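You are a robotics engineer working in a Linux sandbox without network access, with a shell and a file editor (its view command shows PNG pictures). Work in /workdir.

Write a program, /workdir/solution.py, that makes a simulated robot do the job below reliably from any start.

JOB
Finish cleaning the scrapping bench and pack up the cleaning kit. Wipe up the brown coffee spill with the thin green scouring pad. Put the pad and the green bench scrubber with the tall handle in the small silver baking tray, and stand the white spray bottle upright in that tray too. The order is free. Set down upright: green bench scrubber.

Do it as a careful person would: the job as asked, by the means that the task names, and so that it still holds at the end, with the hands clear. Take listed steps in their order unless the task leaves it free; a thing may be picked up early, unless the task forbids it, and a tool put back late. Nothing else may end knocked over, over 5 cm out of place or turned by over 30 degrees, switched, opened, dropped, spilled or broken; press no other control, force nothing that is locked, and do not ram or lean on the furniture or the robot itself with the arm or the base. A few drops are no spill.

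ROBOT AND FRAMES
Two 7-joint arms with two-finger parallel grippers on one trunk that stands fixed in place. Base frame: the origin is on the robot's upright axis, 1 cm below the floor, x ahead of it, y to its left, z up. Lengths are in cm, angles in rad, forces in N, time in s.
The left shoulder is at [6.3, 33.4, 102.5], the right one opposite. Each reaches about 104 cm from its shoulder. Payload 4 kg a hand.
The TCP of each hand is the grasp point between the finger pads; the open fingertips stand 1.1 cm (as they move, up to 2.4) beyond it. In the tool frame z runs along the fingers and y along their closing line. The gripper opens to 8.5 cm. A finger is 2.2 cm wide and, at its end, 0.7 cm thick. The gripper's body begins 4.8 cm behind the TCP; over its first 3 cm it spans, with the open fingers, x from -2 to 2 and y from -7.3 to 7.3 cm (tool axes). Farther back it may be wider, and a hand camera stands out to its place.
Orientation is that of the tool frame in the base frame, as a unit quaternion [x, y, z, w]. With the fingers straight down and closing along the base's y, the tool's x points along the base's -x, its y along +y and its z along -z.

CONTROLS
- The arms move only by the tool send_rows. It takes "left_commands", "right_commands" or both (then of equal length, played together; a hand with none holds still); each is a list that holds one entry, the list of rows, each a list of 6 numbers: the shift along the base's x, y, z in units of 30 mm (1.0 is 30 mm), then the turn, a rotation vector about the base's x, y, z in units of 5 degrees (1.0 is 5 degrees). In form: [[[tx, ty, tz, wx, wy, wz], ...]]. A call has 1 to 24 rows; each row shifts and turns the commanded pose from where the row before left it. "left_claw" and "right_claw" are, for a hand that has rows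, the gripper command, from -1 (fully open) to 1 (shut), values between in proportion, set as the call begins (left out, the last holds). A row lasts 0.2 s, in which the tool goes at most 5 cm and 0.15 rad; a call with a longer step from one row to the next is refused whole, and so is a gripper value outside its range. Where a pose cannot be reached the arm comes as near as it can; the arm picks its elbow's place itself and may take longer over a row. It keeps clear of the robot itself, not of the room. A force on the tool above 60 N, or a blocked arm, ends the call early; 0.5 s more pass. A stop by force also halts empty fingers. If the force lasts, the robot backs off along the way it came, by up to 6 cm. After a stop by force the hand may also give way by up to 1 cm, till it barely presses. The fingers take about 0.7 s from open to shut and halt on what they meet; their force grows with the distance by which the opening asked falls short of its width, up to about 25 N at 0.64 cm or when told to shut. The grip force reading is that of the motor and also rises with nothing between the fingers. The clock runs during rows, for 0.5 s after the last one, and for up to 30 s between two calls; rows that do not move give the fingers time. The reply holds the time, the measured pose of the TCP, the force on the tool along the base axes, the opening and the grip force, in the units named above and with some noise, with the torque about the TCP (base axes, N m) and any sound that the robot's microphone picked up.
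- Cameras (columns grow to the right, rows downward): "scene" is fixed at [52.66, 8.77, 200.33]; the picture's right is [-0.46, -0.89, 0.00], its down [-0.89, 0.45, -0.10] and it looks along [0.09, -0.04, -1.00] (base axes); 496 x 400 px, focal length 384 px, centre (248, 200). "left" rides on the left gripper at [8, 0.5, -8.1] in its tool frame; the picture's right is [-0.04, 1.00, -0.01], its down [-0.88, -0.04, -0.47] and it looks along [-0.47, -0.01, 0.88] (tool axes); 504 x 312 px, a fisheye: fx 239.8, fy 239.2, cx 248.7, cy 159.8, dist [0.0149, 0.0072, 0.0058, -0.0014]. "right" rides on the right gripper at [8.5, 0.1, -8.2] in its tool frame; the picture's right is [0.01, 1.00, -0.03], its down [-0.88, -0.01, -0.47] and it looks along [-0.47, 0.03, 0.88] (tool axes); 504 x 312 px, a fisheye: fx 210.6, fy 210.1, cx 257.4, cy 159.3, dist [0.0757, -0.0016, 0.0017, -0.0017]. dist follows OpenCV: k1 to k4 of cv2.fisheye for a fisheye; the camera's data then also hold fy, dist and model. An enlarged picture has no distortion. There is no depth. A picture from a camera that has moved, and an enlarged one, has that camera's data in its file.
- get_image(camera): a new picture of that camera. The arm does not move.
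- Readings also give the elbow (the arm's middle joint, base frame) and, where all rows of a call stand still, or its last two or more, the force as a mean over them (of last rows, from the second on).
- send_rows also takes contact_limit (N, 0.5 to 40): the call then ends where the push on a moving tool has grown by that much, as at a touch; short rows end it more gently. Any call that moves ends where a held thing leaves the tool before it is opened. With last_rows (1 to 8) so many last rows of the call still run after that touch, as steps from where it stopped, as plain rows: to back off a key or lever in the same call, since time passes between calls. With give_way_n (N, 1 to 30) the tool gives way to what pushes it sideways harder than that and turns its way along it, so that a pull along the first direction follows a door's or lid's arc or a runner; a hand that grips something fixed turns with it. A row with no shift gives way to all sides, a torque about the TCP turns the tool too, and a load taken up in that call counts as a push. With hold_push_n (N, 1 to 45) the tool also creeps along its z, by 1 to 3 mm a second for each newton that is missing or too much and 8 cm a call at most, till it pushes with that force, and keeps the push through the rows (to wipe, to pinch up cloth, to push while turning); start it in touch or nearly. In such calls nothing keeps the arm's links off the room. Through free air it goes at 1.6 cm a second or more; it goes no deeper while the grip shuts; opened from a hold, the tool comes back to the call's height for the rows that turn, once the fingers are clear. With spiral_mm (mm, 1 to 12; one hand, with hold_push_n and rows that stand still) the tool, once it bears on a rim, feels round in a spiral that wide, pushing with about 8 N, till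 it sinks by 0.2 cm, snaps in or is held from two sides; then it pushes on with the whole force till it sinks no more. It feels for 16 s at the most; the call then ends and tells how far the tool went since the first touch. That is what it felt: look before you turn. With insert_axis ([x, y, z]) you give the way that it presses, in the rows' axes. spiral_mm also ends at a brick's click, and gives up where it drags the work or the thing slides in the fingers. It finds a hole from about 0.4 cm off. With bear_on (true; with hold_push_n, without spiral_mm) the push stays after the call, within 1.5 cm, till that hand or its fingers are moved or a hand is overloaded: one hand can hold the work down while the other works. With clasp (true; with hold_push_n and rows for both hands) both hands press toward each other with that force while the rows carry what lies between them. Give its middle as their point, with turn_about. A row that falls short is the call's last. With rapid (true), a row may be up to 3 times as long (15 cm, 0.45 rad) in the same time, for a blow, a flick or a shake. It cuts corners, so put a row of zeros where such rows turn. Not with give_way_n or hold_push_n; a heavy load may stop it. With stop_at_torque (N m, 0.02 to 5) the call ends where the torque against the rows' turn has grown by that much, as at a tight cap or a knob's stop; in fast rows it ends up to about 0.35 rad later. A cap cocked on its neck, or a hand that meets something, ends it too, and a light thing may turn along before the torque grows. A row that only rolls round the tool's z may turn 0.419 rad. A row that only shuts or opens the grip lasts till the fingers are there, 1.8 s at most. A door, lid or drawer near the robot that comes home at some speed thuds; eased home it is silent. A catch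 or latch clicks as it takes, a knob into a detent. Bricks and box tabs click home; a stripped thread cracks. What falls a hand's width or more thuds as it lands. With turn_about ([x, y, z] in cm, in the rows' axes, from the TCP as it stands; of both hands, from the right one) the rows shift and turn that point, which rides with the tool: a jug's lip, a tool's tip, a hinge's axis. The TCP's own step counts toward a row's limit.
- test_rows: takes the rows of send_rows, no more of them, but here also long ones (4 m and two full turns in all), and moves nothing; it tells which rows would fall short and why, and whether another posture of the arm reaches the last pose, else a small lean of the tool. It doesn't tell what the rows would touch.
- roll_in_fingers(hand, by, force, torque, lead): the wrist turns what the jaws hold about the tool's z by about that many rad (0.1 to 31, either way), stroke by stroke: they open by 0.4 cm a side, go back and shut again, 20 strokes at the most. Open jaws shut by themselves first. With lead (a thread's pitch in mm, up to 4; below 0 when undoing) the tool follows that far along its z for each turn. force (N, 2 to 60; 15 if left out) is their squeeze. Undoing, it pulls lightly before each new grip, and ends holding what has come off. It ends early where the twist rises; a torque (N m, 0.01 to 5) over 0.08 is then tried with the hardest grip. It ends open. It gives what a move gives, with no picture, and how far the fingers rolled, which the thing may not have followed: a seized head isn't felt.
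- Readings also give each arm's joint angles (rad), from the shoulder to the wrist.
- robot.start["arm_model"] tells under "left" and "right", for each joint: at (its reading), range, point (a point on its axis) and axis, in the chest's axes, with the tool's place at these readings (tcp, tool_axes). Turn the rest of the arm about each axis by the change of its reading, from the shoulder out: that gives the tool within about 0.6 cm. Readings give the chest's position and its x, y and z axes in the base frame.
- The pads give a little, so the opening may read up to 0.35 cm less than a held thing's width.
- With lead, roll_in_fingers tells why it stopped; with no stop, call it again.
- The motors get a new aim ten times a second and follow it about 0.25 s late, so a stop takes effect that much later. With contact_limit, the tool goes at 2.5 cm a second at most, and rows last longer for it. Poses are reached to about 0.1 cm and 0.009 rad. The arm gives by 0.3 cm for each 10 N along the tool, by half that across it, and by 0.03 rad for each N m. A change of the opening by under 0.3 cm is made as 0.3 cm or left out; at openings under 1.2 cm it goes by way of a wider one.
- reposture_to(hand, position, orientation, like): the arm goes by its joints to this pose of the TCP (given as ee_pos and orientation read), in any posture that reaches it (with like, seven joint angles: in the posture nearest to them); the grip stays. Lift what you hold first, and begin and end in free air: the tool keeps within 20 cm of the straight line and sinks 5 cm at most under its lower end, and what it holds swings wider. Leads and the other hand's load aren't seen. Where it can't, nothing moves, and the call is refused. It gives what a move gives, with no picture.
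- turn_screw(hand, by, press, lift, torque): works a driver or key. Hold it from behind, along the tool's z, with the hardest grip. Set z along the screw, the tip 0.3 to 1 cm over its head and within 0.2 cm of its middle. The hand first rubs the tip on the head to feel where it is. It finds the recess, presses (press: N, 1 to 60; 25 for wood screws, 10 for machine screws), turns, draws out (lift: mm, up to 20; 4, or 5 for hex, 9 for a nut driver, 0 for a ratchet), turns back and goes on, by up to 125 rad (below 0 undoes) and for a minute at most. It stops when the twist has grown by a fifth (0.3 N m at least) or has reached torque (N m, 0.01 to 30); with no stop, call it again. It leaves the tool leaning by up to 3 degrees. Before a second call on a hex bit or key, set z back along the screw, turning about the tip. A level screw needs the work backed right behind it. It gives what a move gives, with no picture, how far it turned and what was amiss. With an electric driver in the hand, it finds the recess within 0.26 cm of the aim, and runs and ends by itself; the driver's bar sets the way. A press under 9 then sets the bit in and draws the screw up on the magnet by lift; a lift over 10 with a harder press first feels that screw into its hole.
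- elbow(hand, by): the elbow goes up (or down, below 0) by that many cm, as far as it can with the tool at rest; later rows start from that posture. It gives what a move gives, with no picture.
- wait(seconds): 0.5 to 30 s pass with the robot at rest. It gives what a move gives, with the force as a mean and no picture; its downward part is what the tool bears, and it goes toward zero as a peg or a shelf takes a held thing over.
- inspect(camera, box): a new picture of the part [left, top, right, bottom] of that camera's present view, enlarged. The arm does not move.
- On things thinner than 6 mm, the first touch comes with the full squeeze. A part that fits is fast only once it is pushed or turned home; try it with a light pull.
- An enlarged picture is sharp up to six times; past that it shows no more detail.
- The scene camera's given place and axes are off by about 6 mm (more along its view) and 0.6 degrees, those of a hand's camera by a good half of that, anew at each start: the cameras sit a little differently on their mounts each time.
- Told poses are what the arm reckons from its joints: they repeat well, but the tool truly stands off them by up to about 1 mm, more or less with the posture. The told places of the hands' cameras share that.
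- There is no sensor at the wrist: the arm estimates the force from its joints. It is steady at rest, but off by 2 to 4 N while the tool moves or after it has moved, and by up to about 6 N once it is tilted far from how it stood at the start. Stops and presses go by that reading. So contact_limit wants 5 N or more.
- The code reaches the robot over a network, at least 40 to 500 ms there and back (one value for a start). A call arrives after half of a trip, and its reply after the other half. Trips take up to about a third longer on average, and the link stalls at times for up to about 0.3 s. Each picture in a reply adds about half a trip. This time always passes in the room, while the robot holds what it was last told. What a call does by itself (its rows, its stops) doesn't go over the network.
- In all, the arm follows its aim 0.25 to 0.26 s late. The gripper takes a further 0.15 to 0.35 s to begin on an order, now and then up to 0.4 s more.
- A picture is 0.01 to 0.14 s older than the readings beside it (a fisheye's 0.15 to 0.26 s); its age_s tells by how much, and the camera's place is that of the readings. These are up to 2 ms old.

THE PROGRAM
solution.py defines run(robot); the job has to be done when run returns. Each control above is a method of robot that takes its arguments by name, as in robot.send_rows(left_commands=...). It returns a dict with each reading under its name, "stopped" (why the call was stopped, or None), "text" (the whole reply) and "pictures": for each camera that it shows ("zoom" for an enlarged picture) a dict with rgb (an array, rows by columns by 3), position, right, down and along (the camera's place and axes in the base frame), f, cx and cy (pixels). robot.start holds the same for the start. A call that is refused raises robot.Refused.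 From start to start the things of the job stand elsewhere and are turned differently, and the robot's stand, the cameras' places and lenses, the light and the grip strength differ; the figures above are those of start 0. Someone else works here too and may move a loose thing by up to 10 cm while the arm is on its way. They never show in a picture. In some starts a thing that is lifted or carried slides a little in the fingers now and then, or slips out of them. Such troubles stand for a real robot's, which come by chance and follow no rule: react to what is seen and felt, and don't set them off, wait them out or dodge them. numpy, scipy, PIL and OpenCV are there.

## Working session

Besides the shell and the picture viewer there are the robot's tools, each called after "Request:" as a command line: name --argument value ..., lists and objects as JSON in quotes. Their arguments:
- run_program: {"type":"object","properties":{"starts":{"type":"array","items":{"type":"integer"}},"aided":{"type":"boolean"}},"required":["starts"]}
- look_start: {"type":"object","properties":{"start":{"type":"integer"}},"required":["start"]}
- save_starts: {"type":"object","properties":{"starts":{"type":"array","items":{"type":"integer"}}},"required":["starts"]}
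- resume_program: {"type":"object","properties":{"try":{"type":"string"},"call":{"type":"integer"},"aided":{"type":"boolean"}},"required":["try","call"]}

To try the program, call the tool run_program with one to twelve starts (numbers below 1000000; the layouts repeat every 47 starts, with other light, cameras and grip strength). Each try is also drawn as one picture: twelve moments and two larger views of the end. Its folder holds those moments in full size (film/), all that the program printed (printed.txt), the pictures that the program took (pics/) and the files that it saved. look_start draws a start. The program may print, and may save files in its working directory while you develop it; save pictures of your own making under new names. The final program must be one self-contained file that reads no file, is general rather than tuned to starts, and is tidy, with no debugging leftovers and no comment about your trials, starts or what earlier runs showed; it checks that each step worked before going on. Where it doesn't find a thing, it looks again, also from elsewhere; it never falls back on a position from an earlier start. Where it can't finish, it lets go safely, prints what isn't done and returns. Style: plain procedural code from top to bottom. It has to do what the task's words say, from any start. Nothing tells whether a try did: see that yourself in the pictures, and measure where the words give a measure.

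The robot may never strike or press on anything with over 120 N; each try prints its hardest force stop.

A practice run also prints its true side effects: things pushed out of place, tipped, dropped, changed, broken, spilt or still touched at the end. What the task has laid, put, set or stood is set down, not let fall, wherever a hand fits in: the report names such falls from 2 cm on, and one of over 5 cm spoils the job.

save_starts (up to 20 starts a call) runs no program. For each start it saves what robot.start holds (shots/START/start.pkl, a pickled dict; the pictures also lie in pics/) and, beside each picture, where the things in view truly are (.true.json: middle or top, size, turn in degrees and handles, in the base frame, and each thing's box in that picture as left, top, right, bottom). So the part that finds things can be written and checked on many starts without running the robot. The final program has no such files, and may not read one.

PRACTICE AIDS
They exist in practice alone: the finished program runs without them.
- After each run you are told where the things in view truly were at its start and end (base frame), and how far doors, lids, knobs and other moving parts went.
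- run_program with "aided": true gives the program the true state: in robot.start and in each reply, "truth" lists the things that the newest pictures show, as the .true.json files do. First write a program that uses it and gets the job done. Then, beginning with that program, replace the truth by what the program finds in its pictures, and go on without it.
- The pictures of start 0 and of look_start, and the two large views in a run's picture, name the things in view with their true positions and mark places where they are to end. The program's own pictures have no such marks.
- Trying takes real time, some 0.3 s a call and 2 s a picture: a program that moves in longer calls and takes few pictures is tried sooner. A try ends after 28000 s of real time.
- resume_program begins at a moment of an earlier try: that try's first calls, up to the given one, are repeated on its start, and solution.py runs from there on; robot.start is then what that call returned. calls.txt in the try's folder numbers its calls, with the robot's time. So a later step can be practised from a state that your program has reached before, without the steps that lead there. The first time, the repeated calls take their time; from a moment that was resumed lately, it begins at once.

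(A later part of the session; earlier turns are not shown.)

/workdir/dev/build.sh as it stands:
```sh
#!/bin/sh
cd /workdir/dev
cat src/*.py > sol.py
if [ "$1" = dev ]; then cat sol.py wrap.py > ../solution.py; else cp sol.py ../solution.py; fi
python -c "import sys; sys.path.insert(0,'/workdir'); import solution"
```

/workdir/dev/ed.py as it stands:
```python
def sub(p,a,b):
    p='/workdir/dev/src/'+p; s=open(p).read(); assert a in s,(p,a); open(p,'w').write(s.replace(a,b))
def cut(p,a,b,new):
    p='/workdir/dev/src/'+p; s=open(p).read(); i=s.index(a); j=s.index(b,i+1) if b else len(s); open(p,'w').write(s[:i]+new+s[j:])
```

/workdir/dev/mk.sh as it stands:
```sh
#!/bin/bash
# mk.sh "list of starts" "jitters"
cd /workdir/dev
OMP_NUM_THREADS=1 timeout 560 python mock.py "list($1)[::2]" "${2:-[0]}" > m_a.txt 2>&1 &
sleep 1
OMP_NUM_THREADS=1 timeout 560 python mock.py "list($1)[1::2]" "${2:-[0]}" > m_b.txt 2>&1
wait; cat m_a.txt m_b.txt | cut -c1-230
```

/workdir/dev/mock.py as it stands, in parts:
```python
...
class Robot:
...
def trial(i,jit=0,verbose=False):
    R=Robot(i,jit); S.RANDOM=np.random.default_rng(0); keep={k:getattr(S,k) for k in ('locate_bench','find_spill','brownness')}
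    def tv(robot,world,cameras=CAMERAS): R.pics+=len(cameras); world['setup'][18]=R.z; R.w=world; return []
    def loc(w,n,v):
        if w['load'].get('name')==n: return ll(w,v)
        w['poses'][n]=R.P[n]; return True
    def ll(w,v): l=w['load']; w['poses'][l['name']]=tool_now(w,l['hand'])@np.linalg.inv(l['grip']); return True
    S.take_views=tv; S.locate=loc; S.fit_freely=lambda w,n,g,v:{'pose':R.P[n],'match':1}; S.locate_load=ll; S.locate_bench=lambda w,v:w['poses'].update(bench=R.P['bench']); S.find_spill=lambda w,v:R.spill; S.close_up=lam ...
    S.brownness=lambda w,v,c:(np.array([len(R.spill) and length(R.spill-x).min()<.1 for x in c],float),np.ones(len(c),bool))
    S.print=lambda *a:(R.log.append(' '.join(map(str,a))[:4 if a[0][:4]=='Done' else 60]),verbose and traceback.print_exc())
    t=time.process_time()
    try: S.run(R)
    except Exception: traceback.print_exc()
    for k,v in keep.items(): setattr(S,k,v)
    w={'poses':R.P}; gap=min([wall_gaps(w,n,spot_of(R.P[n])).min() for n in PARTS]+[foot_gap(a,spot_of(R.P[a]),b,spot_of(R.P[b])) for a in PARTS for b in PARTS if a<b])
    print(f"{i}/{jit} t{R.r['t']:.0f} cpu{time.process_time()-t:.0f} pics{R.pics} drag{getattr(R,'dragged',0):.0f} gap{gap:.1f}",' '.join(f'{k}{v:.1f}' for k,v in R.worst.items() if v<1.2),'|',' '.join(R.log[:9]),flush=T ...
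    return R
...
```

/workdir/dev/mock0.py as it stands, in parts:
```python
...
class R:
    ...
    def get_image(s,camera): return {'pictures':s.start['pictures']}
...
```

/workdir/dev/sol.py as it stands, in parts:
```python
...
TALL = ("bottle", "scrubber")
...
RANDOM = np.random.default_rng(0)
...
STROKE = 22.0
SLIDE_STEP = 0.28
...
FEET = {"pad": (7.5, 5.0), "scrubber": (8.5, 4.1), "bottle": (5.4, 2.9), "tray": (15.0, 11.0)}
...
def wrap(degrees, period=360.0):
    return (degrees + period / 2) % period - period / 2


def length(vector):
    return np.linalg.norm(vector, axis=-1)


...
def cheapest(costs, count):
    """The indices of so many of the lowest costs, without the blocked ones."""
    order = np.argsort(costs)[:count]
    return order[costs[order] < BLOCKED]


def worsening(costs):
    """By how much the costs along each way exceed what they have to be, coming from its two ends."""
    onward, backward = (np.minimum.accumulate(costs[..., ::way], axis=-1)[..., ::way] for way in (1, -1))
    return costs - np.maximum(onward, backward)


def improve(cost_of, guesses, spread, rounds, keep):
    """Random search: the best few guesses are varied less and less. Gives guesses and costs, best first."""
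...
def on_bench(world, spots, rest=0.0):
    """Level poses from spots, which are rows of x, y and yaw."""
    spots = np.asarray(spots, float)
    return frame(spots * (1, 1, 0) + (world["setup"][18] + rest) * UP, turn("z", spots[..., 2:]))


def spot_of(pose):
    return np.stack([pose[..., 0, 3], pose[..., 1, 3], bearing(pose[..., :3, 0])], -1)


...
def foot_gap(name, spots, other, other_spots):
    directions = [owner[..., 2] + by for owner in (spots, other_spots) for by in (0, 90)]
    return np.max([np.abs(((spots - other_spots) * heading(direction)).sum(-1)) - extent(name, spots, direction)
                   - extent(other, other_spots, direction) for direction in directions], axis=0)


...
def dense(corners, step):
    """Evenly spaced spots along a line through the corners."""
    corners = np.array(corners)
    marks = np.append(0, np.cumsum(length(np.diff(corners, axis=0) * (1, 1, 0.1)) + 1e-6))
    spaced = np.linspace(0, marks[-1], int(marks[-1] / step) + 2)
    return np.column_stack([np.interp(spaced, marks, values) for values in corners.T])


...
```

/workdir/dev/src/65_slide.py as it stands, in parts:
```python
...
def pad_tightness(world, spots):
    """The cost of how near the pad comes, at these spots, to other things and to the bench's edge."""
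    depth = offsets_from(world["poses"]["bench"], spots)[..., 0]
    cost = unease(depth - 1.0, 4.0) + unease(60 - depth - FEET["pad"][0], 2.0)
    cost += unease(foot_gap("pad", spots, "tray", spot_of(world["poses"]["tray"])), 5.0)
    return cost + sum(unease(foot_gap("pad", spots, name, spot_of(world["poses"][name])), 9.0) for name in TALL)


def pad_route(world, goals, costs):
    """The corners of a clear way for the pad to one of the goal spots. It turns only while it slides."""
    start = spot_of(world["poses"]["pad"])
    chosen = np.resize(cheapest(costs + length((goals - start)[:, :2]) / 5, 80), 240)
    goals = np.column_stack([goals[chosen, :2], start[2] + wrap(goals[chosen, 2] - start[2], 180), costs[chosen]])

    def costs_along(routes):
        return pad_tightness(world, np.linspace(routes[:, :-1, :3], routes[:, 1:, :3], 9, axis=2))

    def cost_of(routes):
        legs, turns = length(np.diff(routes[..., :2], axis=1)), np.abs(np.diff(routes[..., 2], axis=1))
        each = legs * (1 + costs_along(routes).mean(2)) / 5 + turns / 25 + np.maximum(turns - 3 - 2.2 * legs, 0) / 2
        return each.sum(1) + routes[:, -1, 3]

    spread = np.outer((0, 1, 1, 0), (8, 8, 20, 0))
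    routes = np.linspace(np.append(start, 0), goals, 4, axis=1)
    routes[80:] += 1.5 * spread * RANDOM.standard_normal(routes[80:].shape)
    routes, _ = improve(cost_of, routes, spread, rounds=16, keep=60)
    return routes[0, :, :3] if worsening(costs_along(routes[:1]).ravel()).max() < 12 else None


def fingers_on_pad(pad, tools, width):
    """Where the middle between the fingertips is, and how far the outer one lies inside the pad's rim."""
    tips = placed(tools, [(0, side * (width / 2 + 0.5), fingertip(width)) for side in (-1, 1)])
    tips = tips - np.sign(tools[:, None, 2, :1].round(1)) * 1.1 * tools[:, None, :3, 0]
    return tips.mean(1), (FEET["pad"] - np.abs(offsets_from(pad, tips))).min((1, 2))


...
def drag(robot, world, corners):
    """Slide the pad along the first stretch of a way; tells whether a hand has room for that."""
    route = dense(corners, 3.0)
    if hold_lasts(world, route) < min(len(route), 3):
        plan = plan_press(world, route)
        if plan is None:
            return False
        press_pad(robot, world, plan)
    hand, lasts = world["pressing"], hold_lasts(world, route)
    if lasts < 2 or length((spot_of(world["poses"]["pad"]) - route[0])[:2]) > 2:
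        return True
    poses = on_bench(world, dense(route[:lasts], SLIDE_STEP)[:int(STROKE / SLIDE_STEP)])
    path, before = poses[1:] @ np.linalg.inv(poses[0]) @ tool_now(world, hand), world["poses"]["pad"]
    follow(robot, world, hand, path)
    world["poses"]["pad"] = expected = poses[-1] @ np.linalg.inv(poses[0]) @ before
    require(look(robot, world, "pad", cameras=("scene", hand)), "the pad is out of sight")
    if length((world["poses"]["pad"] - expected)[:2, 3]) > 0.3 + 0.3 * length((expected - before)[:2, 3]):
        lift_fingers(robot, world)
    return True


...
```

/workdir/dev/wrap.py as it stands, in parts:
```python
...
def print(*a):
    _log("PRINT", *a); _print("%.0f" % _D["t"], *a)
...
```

View /tmp/v.png

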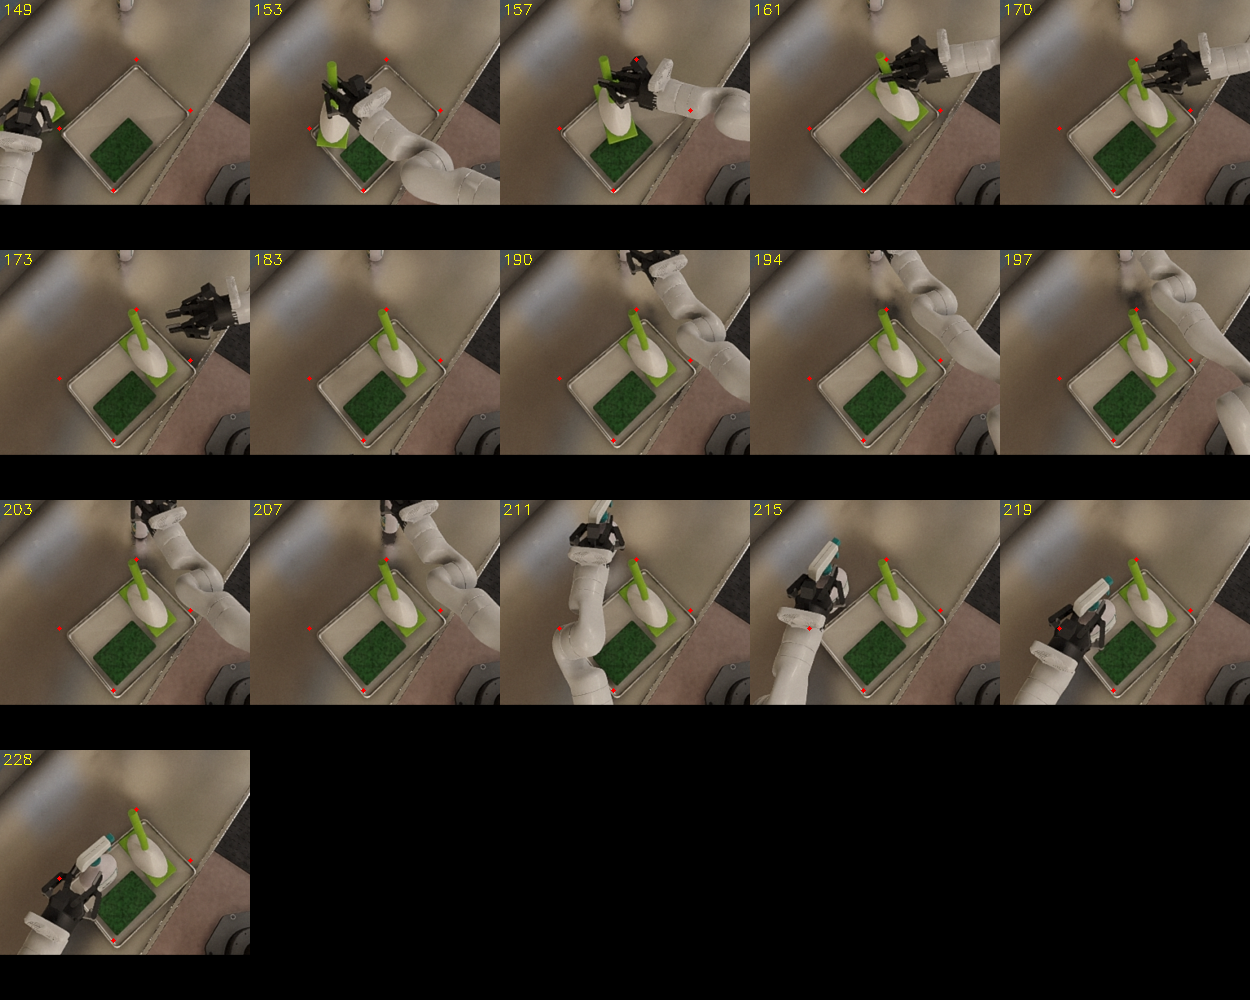

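```bash
cd /workdir/dev && ls ../runs/029_start31/pics | grep -E "^1(5[7-9]|6|7)" | grep png | tr '\n' ' '; sed -n 130,150p ../runs/029_start31/calls.txt | tr '\n' ';'; python - <<'P'
import cv2,numpy as np
d='/workdir/runs/029_start31/pics/'
a=[cv2.resize(cv2.imread(d+f'{n}_left.png')[40:,110:400],None,fx=1.44,fy=1.44,interpolation=cv2.INTER_CUBIC) for n in (162,171,174)]
b=[cv2.resize(cv2.imread(d+f'{n}_scene.png')[200:330,215:345],(a[0].shape[1],)*2,interpolation=cv2.INTER_CUBIC) for n in (161,170,173)]
cv2.imwrite('/tmp/v.png',np.vstack([np.hstack(a),np.hstack(b)]))
P
```

```text
157_scene.png 158_left.png 159_right.png 161_scene.png 162_left.png 163_right.png 170_scene.png 171_left.png 173_scene.png 174_left.png 130 273.9 s get_image;131 274.2 s get_image;132 278.2 s send_rows;133 278.7 s get_image;134 279.0 s get_image;135 279.2 s get_image;136 283.8 s send_rows;137 284.3 s get_image;138 284.5 s get_image;139 284.8 s get_image;140 287.5 s send_rows;141 289.0 s send_rows;142 291.2 s send_rows;143 292.4 s send_rows;144 293.3 s send_rows;145 295.6 s send_rows;146 296.0 s get_image;147 296.3 s get_image;148 298.2 s send_rows;149 298.7 s get_image;150 298.9 s get_image;
```

View /tmp/v.png

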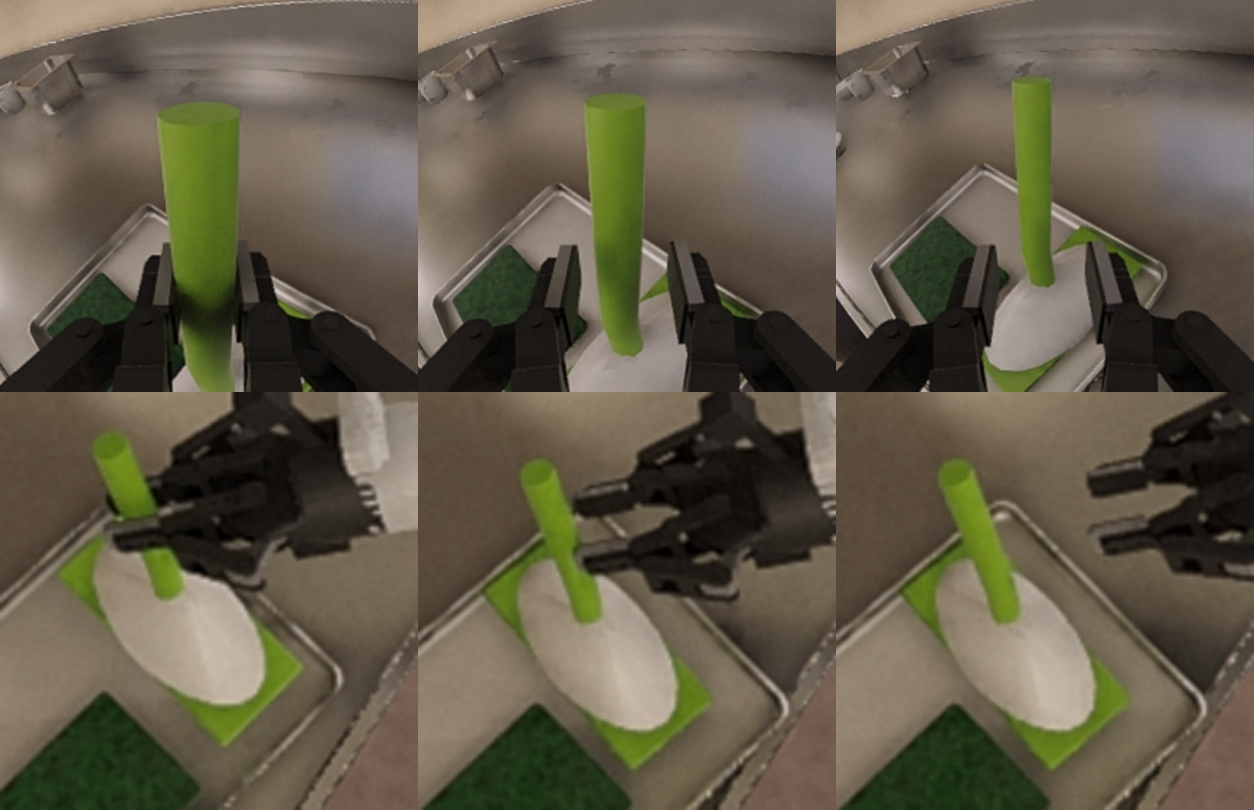

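```bash
cd /workdir && cp solution.py dev/final_029.py && cat > solution.py <<'P'
def run(robot):
    for t in robot.get_image(camera="scene")["truth"]:
        if t["name"].split()[-1] in ("tray", "scrubber"):
            print(t["name"], t["centre"], t.get("yaw"), t.get("tilt"))
P
```

```text
(no output)
```

Request:
resume_program --try "029_start31" --call 145 --aided true

```text
start 31: the program ran to its end; ended at 296 s after 1 calls; force stops 0; side effects: none; picture: runs/030_start31/film.png
truly, at the start (base frame, cm): scouring pad middle [91.3, 4.3, 93.1], turned 149.0 degrees; baking tray middle [63.6, 15.4, 93.7], turned -103.0 degrees; bench scrubber middle [85.3, 29.3, 102.8], turned 71.0 degrees; sanitiser bottle middle [87.1, -20.6, 106.1], turned 123.0 degrees
truly, at the end (base frame, cm): scouring pad middle [59.7, 21.8, 93.5], turned -104.0 degrees; baking tray middle [61.5, 15.7, 93.7], turned -106.0 degrees; bench scrubber middle [61.3, 7.6, 103.2], turned 162.0 degrees; sanitiser bottle middle [87.1, -20.6, 106.1], turned 123.0 degrees; sanitiser bottle trigger middle [89.1, -23.6, 115.2], turned to -0.0 degrees (shut 0.0, open 20.0); cutlery basket middle [68.6, 33.7, 77.9], turned -94.0 degrees
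truly, parts that move: cloth cupboard right door turns from 0 (shut) to 105 (open) degrees: 16.6 at the start, 16.6 to 16.6 on the way, 16.6 at the end; mug cupboard left door turns from 0 (shut) to 105 (open) degrees: 0 at the start, 0 to 0 on the way, 0 at the end; sanitiser bottle trigger turns from 0 (shut) to 20 (open) degrees: -0 at the start, -0 to -0 on the way, -0 at the end
baking tray [61.5, 15.7, 93.7] -106.0 0
bench scrubber [61.3, 7.6, 103.2] 162.0 0
```

Request:
resume_program --try "029_start31" --call 140 --aided true

```text
start 31: the program ran to its end; ended at 288 s after 1 calls; force stops 0; side effects: squeegee is still touched; picture: runs/031_start31/film.png
truly, at the start (base frame, cm): scouring pad middle [91.3, 4.3, 93.1], turned 149.0 degrees; baking tray middle [63.6, 15.4, 93.7], turned -103.0 degrees; bench scrubber middle [85.3, 29.3, 102.8], turned 71.0 degrees; sanitiser bottle middle [87.1, -20.6, 106.1], turned 123.0 degrees
truly, at the end (base frame, cm): scouring pad middle [60.9, 21.7, 93.5], turned -103.0 degrees; baking tray middle [63.6, 15.4, 93.7], turned -103.0 degrees; bench scrubber middle [61.7, 7.3, 107.1], turned 167.0 degrees; sanitiser bottle middle [87.1, -20.6, 106.1], turned 123.0 degrees; sanitiser bottle trigger middle [89.1, -23.6, 115.2], turned to -0.0 degrees (shut 0.0, open 20.0); cutlery basket middle [68.6, 33.7, 77.9], turned -94.0 degrees
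truly, parts that move: cloth cupboard right door turns from 0 (shut) to 105 (open) degrees: 16.6 at the start, 16.6 to 16.6 on the way, 16.6 at the end; mug cupboard left door turns from 0 (shut) to 105 (open) degrees: 0 at the start, 0 to 0 on the way, 0 at the end; sanitiser bottle trigger turns from 0 (shut) to 20 (open) degrees: -0 at the start, -0 to -0 on the way, -0 at the end
baking tray [63.6, 15.4, 93.7] -103.0 0
bench scrubber [61.7, 7.3, 107.1] 167.0 0
```

Request:
resume_program --try "029_start31" --call 141 --aided true

```text
start 31: the program ran to its end; ended at 289 s after 1 calls; force stops 0; side effects: squeegee is still touched; picture: runs/032_start31/film.png
truly, at the start (base frame, cm): scouring pad middle [91.3, 4.3, 93.1], turned 149.0 degrees; baking tray middle [63.6, 15.4, 93.7], turned -103.0 degrees; bench scrubber middle [85.3, 29.3, 102.8], turned 71.0 degrees; sanitiser bottle middle [87.1, -20.6, 106.1], turned 123.0 degrees
truly, at the end (base frame, cm): scouring pad middle [60.9, 21.7, 93.5], turned -103.0 degrees; baking tray middle [63.6, 15.4, 93.7], turned -103.0 degrees; bench scrubber middle [61.8, 7.4, 104.3], turned 167.0 degrees; sanitiser bottle middle [87.1, -20.6, 106.1], turned 123.0 degrees; sanitiser bottle trigger middle [89.1, -23.6, 115.2], turned to -0.0 degrees (shut 0.0, open 20.0)
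truly, parts that move: sanitiser bottle trigger turns from 0 (shut) to 20 (open) degrees: -0 at the start, -0 to -0 on the way, -0 at the end
baking tray [63.6, 15.4, 93.7] -103.0 0
bench scrubber [61.7, 7.4, 104.3] 167.0 0
```

Request:
resume_program --try "029_start31" --call 142 --aided true

```text
start 31: the program ran to its end; ended at 291 s after 1 calls; force stops 0; side effects: squeegee is still touched; picture: runs/033_start31/film.png
truly, at the start (base frame, cm): scouring pad middle [91.3, 4.3, 93.1], turned 149.0 degrees; baking tray middle [63.6, 15.4, 93.7], turned -103.0 degrees; bench scrubber middle [85.3, 29.3, 102.8], turned 71.0 degrees; sanitiser bottle middle [87.1, -20.6, 106.1], turned 123.0 degrees
truly, at the end (base frame, cm): scouring pad middle [60.9, 21.7, 93.5], turned -103.0 degrees; baking tray middle [63.6, 15.4, 93.7], turned -103.0 degrees; bench scrubber middle [61.8, 7.3, 103.2], turned 167.0 degrees; sanitiser bottle middle [87.1, -20.6, 106.1], turned 123.0 degrees; sanitiser bottle trigger middle [89.1, -23.6, 115.2], turned to -0.0 degrees (shut 0.0, open 20.0)
truly, parts that move: sanitiser bottle trigger turns from 0 (shut) to 20 (open) degrees: -0 at the start, -0 to -0 on the way, -0 at the end
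baking tray [63.6, 15.4, 93.7] -103.0 0
bench scrubber [61.8, 7.3, 103.2] 167.0 0
```

Request:
resume_program --try "029_start31" --call 143 --aided true

```text
start 31: the program ran to its end; ended at 293 s after 1 calls; force stops 0; side effects: none; picture: runs/034_start31/film.png
truly, at the start (base frame, cm): scouring pad middle [91.3, 4.3, 93.1], turned 149.0 degrees; baking tray middle [63.6, 15.4, 93.7], turned -103.0 degrees; bench scrubber middle [85.3, 29.3, 102.8], turned 71.0 degrees; sanitiser bottle middle [87.1, -20.6, 106.1], turned 123.0 degrees
truly, at the end (base frame, cm): scouring pad middle [59.7, 21.8, 93.5], turned -104.0 degrees; baking tray middle [61.5, 15.7, 93.7], turned -106.0 degrees; bench scrubber middle [61.3, 7.6, 103.2], turned 162.0 degrees; sanitiser bottle middle [87.1, -20.6, 106.1], turned 123.0 degrees; sanitiser bottle trigger middle [89.1, -23.6, 115.2], turned to -0.0 degrees (shut 0.0, open 20.0)
truly, parts that move: sanitiser bottle trigger turns from 0 (shut) to 20 (open) degrees: -0 at the start, -0 to -0 on the way, -0 at the end
baking tray [61.5, 15.7, 93.7] -106.0 0
bench scrubber [61.3, 7.6, 103.2] 162.0 0
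```

```bash
cd /workdir && cp dev/final_029.py solution.py && grep -B1 "MOVED tray" runs/0{19,2[0-8]}_*/log.txt | cut -c1-150 | head -50
```

```text
runs/020_start49/log.txt-  96  219.7     pad OK m0.71 [60.4 38.3 -98.6] err [0.0 0.1 -0.9] yaw -0.6 lean 0.0/8
runs/020_start49/log.txt:  97  219.7 MOVED tray [0.0 -0.7 0.0] 0
--
runs/020_start49/log.txt- 187  392.2   send l 3 [60.9 36.2 96.6] F[1 0 -0] w8.00   
runs/020_start49/log.txt: 188  392.2 MOVED tray [0.5 -0.3 0.0] 0
--
runs/020_start52/log.txt- 469  729.9     pad OK m0.78 [62.9 6.1 -168.7] err [0.1 0.1 0.2] yaw 0.3 lean 4.6/5
runs/020_start52/log.txt: 470  729.9 MOVED tray [-0.3 0.2 0.0] 0
--
runs/020_start56/log.txt- 156  319.4   send l 10 [64.3 40.2 95.6] F[3 1 0] w8.07 {'contact_limit': 6} stopped in row 10 (left hand): the force on the 
runs/020_start56/log.txt: 157  319.4 MOVED tray [-0.1 -0.5 0.1] 2
--
runs/020_start56/log.txt- 168  340.7     pad OK m0.53 [64.3 39.3 -2.3] err [-0.0 -0.1 0.2] yaw -0.3 lean 0.0/0
runs/020_start56/log.txt: 169  340.7 MOVED tray [1.6 1.4 0.0] 2
runs/020_start56/log.txt- 169  347.7   send l 24 [70.0 43.3 94.8] F[-2 -1 2] w8.07   
runs/020_start56/log.txt: 170  347.7 MOVED tray [0.6 0.5 0.0] 2
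--
runs/020_start56/log.txt- 181  367.9     pad OK m0.67 [68.1 42.0 179.4] err [0.1 -0.0 0.3] yaw 0.4 lean 0.0/0
runs/020_start56/log.txt: 182  367.9 MOVED tray [1.0 0.5 0.0] 2
runs/020_start56/log.txt- 182  374.9   send l 24 [74.5 43.4 94.9] F[-3 1 2] w8.07   
runs/020_start56/log.txt: 183  374.9 MOVED tray [0.4 0.3 0.0] 2
--
runs/020_start56/log.txt- 204  426.4     pad OK m0.68 [70.7 43.0 179.8] err [0.0 0.1 0.3] yaw -0.2 lean 0.0/0
runs/020_start56/log.txt: 205  426.4 MOVED tray [0.4 0.3 0.0] 2
runs/020_start56/log.txt- 205  433.4   send l 24 [76.5 44.9 94.9] F[-0 0 4] w8.07   
runs/020_start56/log.txt: 206  433.4 MOVED tray [0.3 0.2 0.0] 2
--
runs/020_start56/log.txt- 221  465.7     pad OK m0.66 [72.1 43.7 177.6] err [0.0 0.1 0.3] yaw -0.4 lean 0.0/0
runs/020_start56/log.txt: 222  465.7 MOVED tray [1.4 0.6 0.0] 2
runs/020_start56/log.txt- 222  472.7   send l 24 [78.8 42.9 94.9] F[-3 2 2] w8.07   
runs/020_start56/log.txt: 223  472.7 MOVED tray [1.8 0.7 -0.1] 2
runs/020_start56/log.txt- 223  478.2   send l 24 [85.3 42.0 94.9] F[-2 -0 3] w8.13   
runs/020_start56/log.txt: 224  478.2 MOVED tray [0.5 0.2 0.0] 2
--
runs/020_start56/log.txt- 236  500.3     pad OK m0.57 [80.0 41.3 -27.4] err [0.1 0.1 0.3] yaw -0.4 lean 0.0/0
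runs/020_start56/log.txt: 237  500.3 MOVED tray [1.7 0.2 -0.1] 2
runs/020_start56/log.txt- 237  507.2   send l 24 [86.8 40.2 95.0] F[-2 2 4] w8.07   
runs/020_start56/log.txt: 238  507.2 MOVED tray [1.4 0.4 0.0] 2
runs/020_start56/log.txt- 238  512.8   send l 24 [93.1 38.8 94.9] F[-2 1 4] w8.13   
runs/020_start56/log.txt: 239  512.8 MOVED tray [-0.3 -0.3 0.0] 2
--
runs/020_start56/log.txt- 251  533.6     pad OK m0.56 [84.7 38.2 -43.9] err [-0.0 0.1 0.3] yaw 0.1 lean 0.0/0
runs/020_start56/log.txt: 252  533.6 MOVED tray [1.5 0.3 -0.1] 2
--
runs/020_start65/log.txt- 193  436.8   send l 10 [59.5 42.2 96.2] F[-2 1 2] w4.52 {'contact_limit': 6} stopped in row 10 (left hand): the force on the
runs/020_start65/log.txt: 194  436.8 MOVED tray [0.6 -0.2 0.0] 0
--
runs/020_start65/log.txt- 207  467.6   send l 10 [59.8 41.5 96.1] F[-1 2 1] w4.52 {'contact_limit': 6} stopped in row 8 (left hand): the force on the 
runs/020_start65/log.txt: 208  467.6 MOVED tray [0.3 -0.2 0.0] 0
--
```

Request:
save_starts --starts '[30,31,32,33,34,35,36]'

```text
shots/30: start.pkl, pics/000_scene.true.json, pics/000_right.true.json, pics/000_left.true.json
shots/31: start.pkl, pics/000_scene.true.json, pics/000_right.true.json, pics/000_left.true.json
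shots/32: start.pkl, pics/000_scene.true.json, pics/000_right.true.json, pics/000_left.true.json
shots/33: start.pkl, pics/000_scene.true.json, pics/000_right.true.json, pics/000_left.true.json
shots/34: start.pkl, pics/000_scene.true.json, pics/000_right.true.json, pics/000_left.true.json
shots/35: start.pkl, pics/000_scene.true.json, pics/000_right.true.json, pics/000_left.true.json
shots/36: start.pkl, pics/000_scene.true.json, pics/000_right.true.json, pics/000_left.true.json
```

```bash
cd /workdir && grep -B1 "MOVED tray" runs/0{13,15,18,19,2[3-8]}_*/log.txt | cut -c1-150 | head -40; cd dev; cat > tq.py <<'P'
import mock
from mock import *
keep=S.pad_route
def pr(w,g,c):
    r=keep(w,g,c)
    if r is not None:
        d=dense(r,1.0); print('route',r.round(0).tolist(),{o:round(foot_gap('pad',d,o,spot_of(w['poses'][o])).min(),1) for o in FEET if o!='pad'})
    return r
S.pad_route=pr
trial(36)
S.pad_route=keep
for i in range(30,36): trial(i)
P
OMP_NUM_THREADS=1 python tq.py
```

```text
runs/018_start3/log.txt-  31   66.6     tray OK  [63.8 -28.9 155.5] err [0.0 -0.1 -0.1] yaw -0.5 lean 0.0/0
runs/018_start3/log.txt:  32   66.6 MOVED tray [0.2 0.6 0.0] 0
--
runs/018_start9/log.txt-  85  191.9 PRINT Trouble: the left arm was stopped on its way
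runs/018_start9/log.txt:  86  191.9 MOVED tray [-0.4 -0.5 0.0] 0
route [[84.0, 17.0, 141.0], [93.0, 17.0, 165.0], [73.0, 3.0, 222.0], [60.0, -8.0, 225.0]] {'scrubber': np.float64(1.5), 'bottle': np.float64(18.4), 'tray': np.float64(0.0)}
route [[83.0, 10.0, 168.0], [88.0, 14.0, 185.0], [59.0, -8.0, 255.0], [60.0, -10.0, 255.0]] {'scrubber': np.float64(1.6), 'bottle': np.float64(24.8), 'tray': np.float64(0.3)}
route [[76.0, 5.0, -169.0], [76.0, 5.0, -131.0], [69.0, -2.0, -131.0], [62.0, -6.0, -135.0]] {'scrubber': np.float64(-0.6), 'bottle': np.float64(24.6), 'tray': np.float64(1.2)}
route [[65.0, -4.0, -143.0], [59.0, -4.0, -144.0], [49.0, -30.0, -199.0], [47.0, -31.0, -206.0]] {'scrubber': np.float64(4.5), 'bottle': np.float64(28.8), 'tray': np.float64(5.4)}
route [[54.0, -18.0, -167.0], [53.0, -22.0, -180.0], [49.0, -30.0, -202.0], [47.0, -31.0, -206.0]] {'scrubber': np.float64(12.5), 'bottle': np.float64(50.4), 'tray': np.float64(20.8)}
route [[48.0, -30.0, 164.0], [48.0, -30.0, 161.0], [48.0, -31.0, 157.0], [47.0, -31.0, 154.0]] {'scrubber': np.float64(23.6), 'bottle': np.float64(72.0), 'tray': np.float64(28.6)}
36/0 t347 cpu11 pics104 drag124 gap1.2 slide-0.8 LIMIT0.0 | pad:l bot:l7 scr:r Done
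30/0 t257 cpu7 pics93 drag64 gap1.2  | pad:l bot:r82 scr:l Done
31/0 t297 cpu11 pics95 drag88 gap1.2 bot0.3 slide0.9 | pad:r scr:l bot:l157 Done
32/0 t285 cpu10 pics100 drag86 gap0.5  | pad:l scr:l bot:r7 Done
33/0 t274 cpu10 pics100 drag85 gap1.2  | pad:l bot:r149 scr:r Done
34/0 t262 cpu9 pics101 drag67 gap1.2  | pad:l scr:l bot:r82 Done
35/0 t282 cpu11 pics90 drag71 gap1.2  | pad:r bot:l112 scr:l Donegrep: runs/013_*/log.txt: No such file or directory
```

```bash
cd /workdir/dev && sed -i 's/if v<1.2)/if v<(2 if k=="slide" else 1.2))/' mock.py && ./mk.sh "range(37)" "[0,4]" | sort -n > /tmp/before.txt; grep -v "gap[01].[0-9]  | \(pad:. \)\(bot:[lr0-9]* \|scr:. \)*Done" /tmp/before.txt
```

```text
1/4 t263 cpu8 pics93 drag71 gap1.2 scr1.1 | pad:l scr:l bot:l179 Done
3/0 t301 cpu10 pics95 drag71 gap1.2 LIMIT0.0 | pad:r bot:r22 scr:r Done
6/0 t303 cpu10 pics107 drag86 gap1.2 slide1.9 | pad:l scr:l bot:r97 Done
11/0 t315 cpu14 pics117 drag90 gap1.2 slide1.4 | pad:r scr:l bot:r7 bot:r104 Done
11/4 t331 cpu11 pics108 drag116 gap1.2 slide1.6 | pad:l bot:r89 scr:l Done
14/0 t254 cpu9 pics87 drag70 gap1.2 slide1.3 | pad:r bot:l74 scr:r Done
14/4 t238 cpu8 pics87 drag60 gap1.2 slide1.2 | pad:r bot:l119 scr:r Done
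19/0 t273 cpu9 pics95 drag78 gap1.2 slide1.0 | pad:l bot:r142 scr:r Done
21/0 t305 cpu11 pics99 drag88 gap1.2 slide0.6 | pad:l bot:r142 scr:l Done
25/0 t290 cpu11 pics105 drag96 gap1.2 slide1.6 | pad:l bot:l22 scr:l Done
27/0 t272 cpu9 pics92 drag82 gap1.2 slide1.6 | pad:l scr:l bot:l97 Done
31/0 t297 cpu11 pics95 drag88 gap1.2 bot0.3 slide0.9 | pad:r scr:l bot:l157 Done
31/4 t295 cpu13 pics102 drag87 gap0.5 slide1.0 | pad:r scr:l bot:r7 Done
36/0 t347 cpu12 pics104 drag124 gap1.2 slide-0.8 LIMIT0.0 | pad:l bot:l7 scr:r Done
36/4 t385 cpu15 pics135 drag121 gap1.2 slide-0.3 | scr:r pad:l bot:l119 scr:r Done
```

```bash
cd /workdir/dev && cat > tq.py <<'P'
from ed import *
cut('65_slide.py', "def pad_route", "def fingers_on_pad", '''def pad_route(world, goals, costs):
    """The corners of a clear way for the pad to one of the goal spots, or None. It turns only while it slides.

    It does not squeeze past a tall thing, since that can be set aside.
    """
    start = spot_of(world["poses"]["pad"])
    chosen = np.resize(cheapest(costs + length((goals - start)[:, :2]) / 5, 80), 240)
    goals = np.column_stack([goals[chosen, :2], start[2] + wrap(goals[chosen, 2] - start[2], 180), costs[chosen]])

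    def cost_of(routes):
        legs, turns = length(np.diff(routes[..., :2], axis=1)), np.abs(np.diff(routes[..., 2], axis=1))
        tight = pad_tightness(world, np.linspace(routes[:, :-1, :3], routes[:, 1:, :3], 24, axis=2))
        each = legs * (1 + tight.mean(2)) / 5 + turns / 25 + np.maximum(turns - 3 - 2.2 * legs, 0) / 2
        return each.sum(1) + worsening(tight.reshape(len(routes), -1)).max(1) + routes[:, -1, 3]

    spread = np.outer((0, 1, 1, 0), (8, 8, 20, 0))
    routes = np.linspace(np.append(start, 0), goals, 4, axis=1)
    routes[80:] += 1.5 * spread * RANDOM.standard_normal(routes[80:].shape)
    corners = improve(cost_of, routes, spread, rounds=20, keep=60)[0][0, :, :3]
    way = dense(corners, 0.5)
    squeeze = worsening(np.maximum(pad_tightness(world, way), 4.0))
    beside = np.min([foot_gap("pad", way, name, spot_of(world["poses"][name])) for name in TALL], axis=0) < 5
    return corners if np.all(squeeze < np.where(beside, 2 + 2 * world["troubles"], 12)) else None


''')
sub('65_slide.py', """    poses = on_bench(world, dense(route[:lasts], SLIDE_STEP)[:int(STROKE / SLIDE_STEP)])
""", """    spots = dense(route[:lasts], SLIDE_STEP)
    poses = on_bench(world, spots[np.cumsum(1 + pad_tightness(world, spots).clip(0, 4) / 4) < STROKE / SLIDE_STEP])
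""")
sub('65_slide.py', '"""Slide the pad along the first stretch of a way; tells whether a hand has room for that."""', '"""Slide the pad along the first stretch of a way, less far where it is tight; tells whether a hand has room."""')
P
python tq.py; ./mk.sh "range(37)" "[0,4]" | sort -n > /tmp/after.txt; grep -v "gap[01].[0-9]  | \(pad:. \)\(bot:[lr0-9]* \|scr:. \)*Done" /tmp/after.txt; wc -l /tmp/after.txt
```

```text
1/4 t263 cpu9 pics93 drag71 gap1.2 scr1.1 | pad:l scr:l bot:l179 Done
3/0 t294 cpu11 pics97 drag72 gap1.2 LIMIT0.0 | pad:r bot:r22 scr:r Done
6/0 t306 cpu13 pics107 drag86 gap1.2 slide1.9 | pad:l scr:l bot:r97 Done
11/4 t389 cpu14 pics132 drag119 gap1.2  | bot:r97 pad:r bot:r22 scr:l Done
14/0 t260 cpu10 pics89 drag78 gap1.2 slide1.3 | pad:r bot:l74 scr:r Done
14/4 t237 cpu9 pics87 drag60 gap1.2 slide1.2 | pad:r bot:l119 scr:r Done
19/0 t274 cpu10 pics95 drag81 gap1.2 slide0.9 | pad:l bot:r142 scr:r Done
21/0 t289 cpu13 pics96 drag96 gap1.2 slide1.9 | pad:l bot:r142 scr:l Done
27/0 t272 cpu10 pics92 drag82 gap1.2 slide1.6 | pad:l scr:l bot:l97 Done
31/0 t324 cpu14 pics112 drag90 gap1.2 bot0.6 slide1.5 | pad:r scr:l bot:l157 Done
31/4 t303 cpu14 pics98 drag107 gap0.5 bot0.4 slide1.5 | pad:r scr:l bot:r7 Done
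36/0 t329 cpu13 pics112 drag99 gap1.2  | scr:r pad:l bot:l7 scr:r Done
36/4 t379 cpu16 pics131 drag108 gap1.2  | scr:r pad:l bot:l119 scr:r Done
74 /tmp/after.txt
```

```bash
cd /workdir/dev && cat > tq.py <<'P'
import mock,inspect
from mock import *
keep=Robot.put; keeps=Robot.send_rows; seen={}
def put(s,h,q):
    a=dict(s.worst); keep(s,h,q)
    for k in ('bot','scr','slide','LIMIT'):
        if s.worst.get(k,9)<1.2:
            key=(k,h,' '.join(f.function for f in inspect.stack()[1:7])); seen[key]=min(seen.get(key,9),s.worst.pop(k))
            if k=='LIMIT': seen[key]=q.round(2).tolist()
Robot.put=put
for a in ((31,0),(31,4),(3,0),(19,0)):
    seen.clear(); R=trial(*a)
    for k,v in seen.items(): print('   ',k,v)
print(R.arms['right']['range'].round(2).tolist())
P
OMP_NUM_THREADS=1 python tq.py
```

```text
31/0 t324 cpu14 pics112 drag90 gap1.2 slide1.5 | pad:r scr:l bot:l157 Done
    ('bot', 'right', 'send_rows follow drag slide_pad wipe_spill next_step') 0.5590089460092345
    ('bot', 'right', 'send_rows follow move lift_fingers press_pad drag') 0.5590089541337293
    ('bot', 'right', 'reposture_to travel reach_out press_pad drag slide_pad') 0.5590089562681357
31/4 t303 cpu14 pics98 drag107 gap0.5 slide1.5 | pad:r scr:l bot:r7 Done
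    ('bot', 'right', 'send_rows follow drag slide_pad wipe_spill next_step') 0.38716520278306366
3/0 t294 cpu11 pics97 drag72 gap1.2  | pad:r bot:r22 scr:r Done
    ('LIMIT', 'right', 'send_rows follow set_down carry pack_tall next_step') [-1.31, 1.13, -1.86, 2.11, 1.53, 0.4, -0.7]
19/0 t274 cpu10 pics95 drag81 gap1.2 slide1.2 | pad:l bot:r142 scr:r Done
    ('slide', 'right', 'send_rows follow drag slide_pad wipe_spill next_step') 0.944766503089685
[[-3.05, 3.05], [-2.2, 2.2], [-3.05, 3.05], [0.03, 2.53], [-3.05, 3.05], [-2.04, 2.04], [-3.05, 3.05]]
```

```bash
cd /workdir/dev && ./build.sh dev && awk 'length>120' sol.py
```

```text
(no output)
```

Request:
run_program --starts '[36,83,78,68,113,61,105,79]' --aided true

```text
start 36: the program ran to its end; ended at 425 s after 245 calls; force stops 0; side effects: none; picture: runs/036_start36/film.png
truly, at the start (base frame, cm): scouring pad middle [84.4, 17.2, 92.4], turned 141.0 degrees; baking tray middle [56.5, 20.0, 93.0], turned -169.0 degrees; bench scrubber middle [81.9, -6.7, 102.1], turned -131.0 degrees; sanitiser bottle middle [75.4, 48.3, 105.5], turned 40.0 degrees; sanitiser bottle trigger middle [72.6, 45.9, 114.5], turned to -0.0 degrees (shut 0.0, open 20.0)
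truly, at the end (base frame, cm): scouring pad middle [61.3, 24.9, 92.8], turned -170.0 degrees; baking tray middle [56.5, 20.0, 93.0], turned -169.0 degrees; bench scrubber middle [48.8, 18.6, 102.5], turned -79.0 degrees; sanitiser bottle middle [63.7, 15.8, 105.9], turned 11.0 degrees; sanitiser bottle trigger middle [60.1, 15.1, 114.9], turned to -0.0 degrees (shut 0.0, open 20.0)
truly, parts that move: sanitiser bottle trigger turns from 0 (shut) to 20 (open) degrees: -0 at the start, -0 to -0 on the way, -0 at the end; mug cupboard left door turns from 0 (shut) to 105 (open) degrees: 15.6 at the start, 15.6 to 15.6 on the way, 15.6 at the end
424 Done: the spill is wiped up and the kit stands in the tray.
t 424 cpu 75

start 83: the program ran to its end; ended at 411 s after 223 calls; force stops 0; side effects: none; picture: runs/036_start83/film.png
truly, at the start (base frame, cm): scouring pad middle [84.4, 17.2, 93.0], turned 141.0 degrees; baking tray middle [56.5, 20.0, 93.5], turned -169.0 degrees; bench scrubber middle [81.9, -6.7, 102.7], turned -131.0 degrees; sanitiser bottle middle [75.4, 48.3, 106.0], turned 40.0 degrees
truly, at the end (base frame, cm): scouring pad middle [61.3, 25.4, 93.4], turned -169.0 degrees; baking tray middle [56.5, 20.0, 93.5], turned -169.0 degrees; bench scrubber middle [49.0, 18.7, 103.1], turned -79.0 degrees; sanitiser bottle middle [63.7, 15.5, 106.4], turned 10.0 degrees; sanitiser bottle trigger middle [60.1, 14.8, 115.5], turned to -0.0 degrees (shut 0.0, open 20.0)
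truly, parts that move: mug cupboard right door turns from 0 (shut) to 105 (open) degrees: 0 at the start, 0 to 0 on the way, 0 at the end; sanitiser bottle trigger turns from 0 (shut) to 20 (open) degrees: -0 at the start, -0 to -0 on the way, -0 at the end
410 Done: the spill is wiped up and the kit stands in the tray.
t 410 cpu 68

start 78: the program ran to its end; ended at 539 s after 229 calls; force stops 0; side effects: none; picture: runs/036_start78/film.png
truly, at the start (base frame, cm): scouring pad middle [91.3, 4.3, 92.3], turned 149.0 degrees; baking tray middle [63.6, 15.4, 92.9], turned -103.0 degrees; bench scrubber middle [85.3, 29.3, 102.0], turned 71.0 degrees; sanitiser bottle middle [87.1, -20.6, 105.4], turned 123.0 degrees
truly, at the end (base frame, cm): scouring pad middle [60.8, 21.7, 92.7], turned -103.0 degrees; baking tray middle [63.6, 15.4, 92.9], turned -103.0 degrees; bench scrubber middle [61.6, 7.3, 102.4], turned 167.0 degrees; sanitiser bottle middle [69.9, 20.7, 105.8], turned 85.0 degrees; sanitiser bottle trigger middle [69.6, 17.0, 114.8], turned to -0.0 degrees (shut 0.0, open 20.0)
truly, parts that move: mug cupboard right door turns from 0 (shut) to 105 (open) degrees: 0 at the start, 0 to 0 on the way, 0 at the end; sanitiser bottle trigger turns from 0 (shut) to 20 (open) degrees: -0 at the start, -0 to -0 on the way, -0 at the end
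536 Done: the spill is wiped up and the kit stands in the tray.
t 536 cpu 71

start 68: the program ran to its end; ended at 442 s after 259 calls; force stops 0; side effects: none; picture: runs/036_start68/film.png
truly, at the start (base frame, cm): scouring pad middle [94.9, 0.2, 92.1], turned -86.0 degrees; baking tray middle [58.0, 17.4, 92.6], turned -160.0 degrees; bench scrubber middle [86.8, 20.5, 101.8], turned 56.0 degrees; sanitiser bottle middle [78.1, -17.0, 105.1], turned 120.0 degrees
truly, at the end (base frame, cm): scouring pad middle [64.9, 15.4, 92.5], turned 19.0 degrees; baking tray middle [58.0, 17.4, 92.6], turned -160.0 degrees; bench scrubber middle [50.7, 14.7, 102.2], turned 110.0 degrees; sanitiser bottle middle [62.1, 24.7, 105.5], turned -160.0 degrees; sanitiser bottle trigger middle [65.6, 26.0, 114.5], turned to -0.0 degrees (shut 0.0, open 20.0)
truly, parts that move: sanitiser bottle trigger turns from 0 (shut) to 20 (open) degrees: -0 at the start, -0 to -0 on the way, -0 at the end; rinse tap lever turns from 0 (shut) to 60 (open) degrees: -0 at the start, -0 to -0 on the way, -0 at the end
442 Done: the spill is wiped up and the kit stands in the tray.
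t 442 cpu 79

start 113: the program ran to its end; ended at 420 s after 207 calls; force stops 0; side effects: none; picture: runs/036_start113/film.png
truly, at the start (base frame, cm): scouring pad middle [91.2, -21.5, 91.8], turned 15.0 degrees; baking tray middle [58.5, 25.6, 92.3], turned -141.0 degrees; bench scrubber middle [85.2, 14.9, 101.5], turned -86.0 degrees; sanitiser bottle middle [85.4, -35.4, 104.8], turned 121.0 degrees
truly, at the end (base frame, cm): scouring pad middle [60.2, 32.5, 92.1], turned 39.0 degrees; baking tray middle [58.5, 25.6, 92.3], turned -141.0 degrees; bench scrubber middle [52.0, 20.5, 101.9], turned -50.0 degrees; sanitiser bottle middle [67.2, 25.6, 105.2], turned -140.0 degrees; sanitiser bottle trigger middle [70.0, 28.0, 114.2], turned to -0.0 degrees (shut 0.0, open 20.0)
truly, parts that move: sanitiser bottle trigger turns from 0 (shut) to 20 (open) degrees: -0 at the start, -0 to -0 on the way, -0 at the end; rinse tap lever turns from 0 (shut) to 60 (open) degrees: -0 at the start, -0 to -0 on the way, -0 at the end
418 Done: the spill is wiped up and the kit stands in the tray.
t 418 cpu 63

start 61: the program ran to its end; ended at 337 s after 189 calls; force stops 0; side effects: none; picture: runs/036_start61/film.png
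truly, at the start (base frame, cm): scouring pad middle [85.4, -11.2, 92.1], turned 136.0 degrees; baking tray middle [59.6, 13.1, 92.7], turned -94.0 degrees; bench scrubber middle [86.1, -29.0, 101.8], turned 26.0 degrees; sanitiser bottle middle [89.7, 20.4, 105.2], turned 45.0 degrees
truly, at the end (base frame, cm): scouring pad middle [55.8, 19.0, 92.5], turned -93.0 degrees; baking tray middle [59.6, 13.1, 92.7], turned -94.0 degrees; bench scrubber middle [59.1, 4.7, 102.2], turned -3.0 degrees; sanitiser bottle middle [65.6, 19.1, 105.6], turned 87.0 degrees; sanitiser bottle trigger middle [65.3, 15.4, 114.6], turned to -0.0 degrees (shut 0.0, open 20.0)
truly, parts that move: sanitiser bottle trigger turns from 0 (shut) to 20 (open) degrees: -0 at the start, -0 to -0 on the way, -0 at the end; mug cupboard left door turns from 0 (shut) to 105 (open) degrees: 7.8 at the start, 7.8 to 7.8 on the way, 7.8 at the end
336 Done: the spill is wiped up and the kit stands in the tray.
t 336 cpu 56

start 105: the program ran to its end; ended at 415 s after 247 calls; force stops 0; side effects: none; picture: runs/036_start105/film.png
truly, at the start (base frame, cm): scouring pad middle [91.1, -4.5, 92.6], turned 168.0 degrees; baking tray middle [64.2, 14.6, 93.2], turned 3.0 degrees; bench scrubber middle [88.2, 16.8, 102.3], turned -82.0 degrees; sanitiser bottle middle [80.2, -15.6, 105.7], turned 16.0 degrees; sanitiser bottle trigger middle [76.6, -16.6, 114.7], turned to -0.0 degrees (shut 0.0, open 20.0)
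truly, at the end (base frame, cm): scouring pad middle [70.2, 10.8, 93.0], turned -177.0 degrees; baking tray middle [64.2, 14.6, 93.2], turned 3.0 degrees; bench scrubber middle [56.5, 14.1, 102.7], turned -87.0 degrees; sanitiser bottle middle [70.5, 20.7, 106.1], turned -177.0 degrees; sanitiser bottle trigger middle [74.2, 20.9, 115.1], turned to -0.0 degrees (shut 0.0, open 20.0)
truly, parts that move: sanitiser bottle trigger turns from 0 (shut) to 20 (open) degrees: -0 at the start, -0 to -0 on the way, -0 at the end
414 Done: the spill is wiped up and the kit stands in the tray.
t 414 cpu 78

start 79: the program ran to its end; ended at 368 s after 197 calls; force stops 0; side effects: none; picture: runs/036_start79/film.png
truly, at the start (base frame, cm): scouring pad middle [86.2, 9.7, 91.8], turned 160.0 degrees; baking tray middle [57.8, 29.6, 92.3], turned 81.0 degrees; bench scrubber middle [88.4, 32.6, 101.5], turned 175.0 degrees; sanitiser bottle middle [98.6, -8.2, 104.8], turned 19.0 degrees
truly, at the end (base frame, cm): scouring pad middle [54.6, 36.5, 92.1], turned -99.0 degrees; baking tray middle [57.8, 29.6, 92.3], turned 81.0 degrees; bench scrubber middle [63.5, 32.3, 101.9], turned -99.0 degrees; sanitiser bottle middle [58.7, 19.5, 105.2], turned -10.0 degrees; sanitiser bottle trigger middle [55.1, 20.1, 114.2], turned to -0.0 degrees (shut 0.0, open 20.0)
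truly, parts that move: sanitiser bottle trigger turns from 0 (shut) to 20 (open) degrees: -0 at the start, -0 to -0 on the way, -0 at the end
367 Done: the spill is wiped up and the kit stands in the tray.
t 367 cpu 62
```

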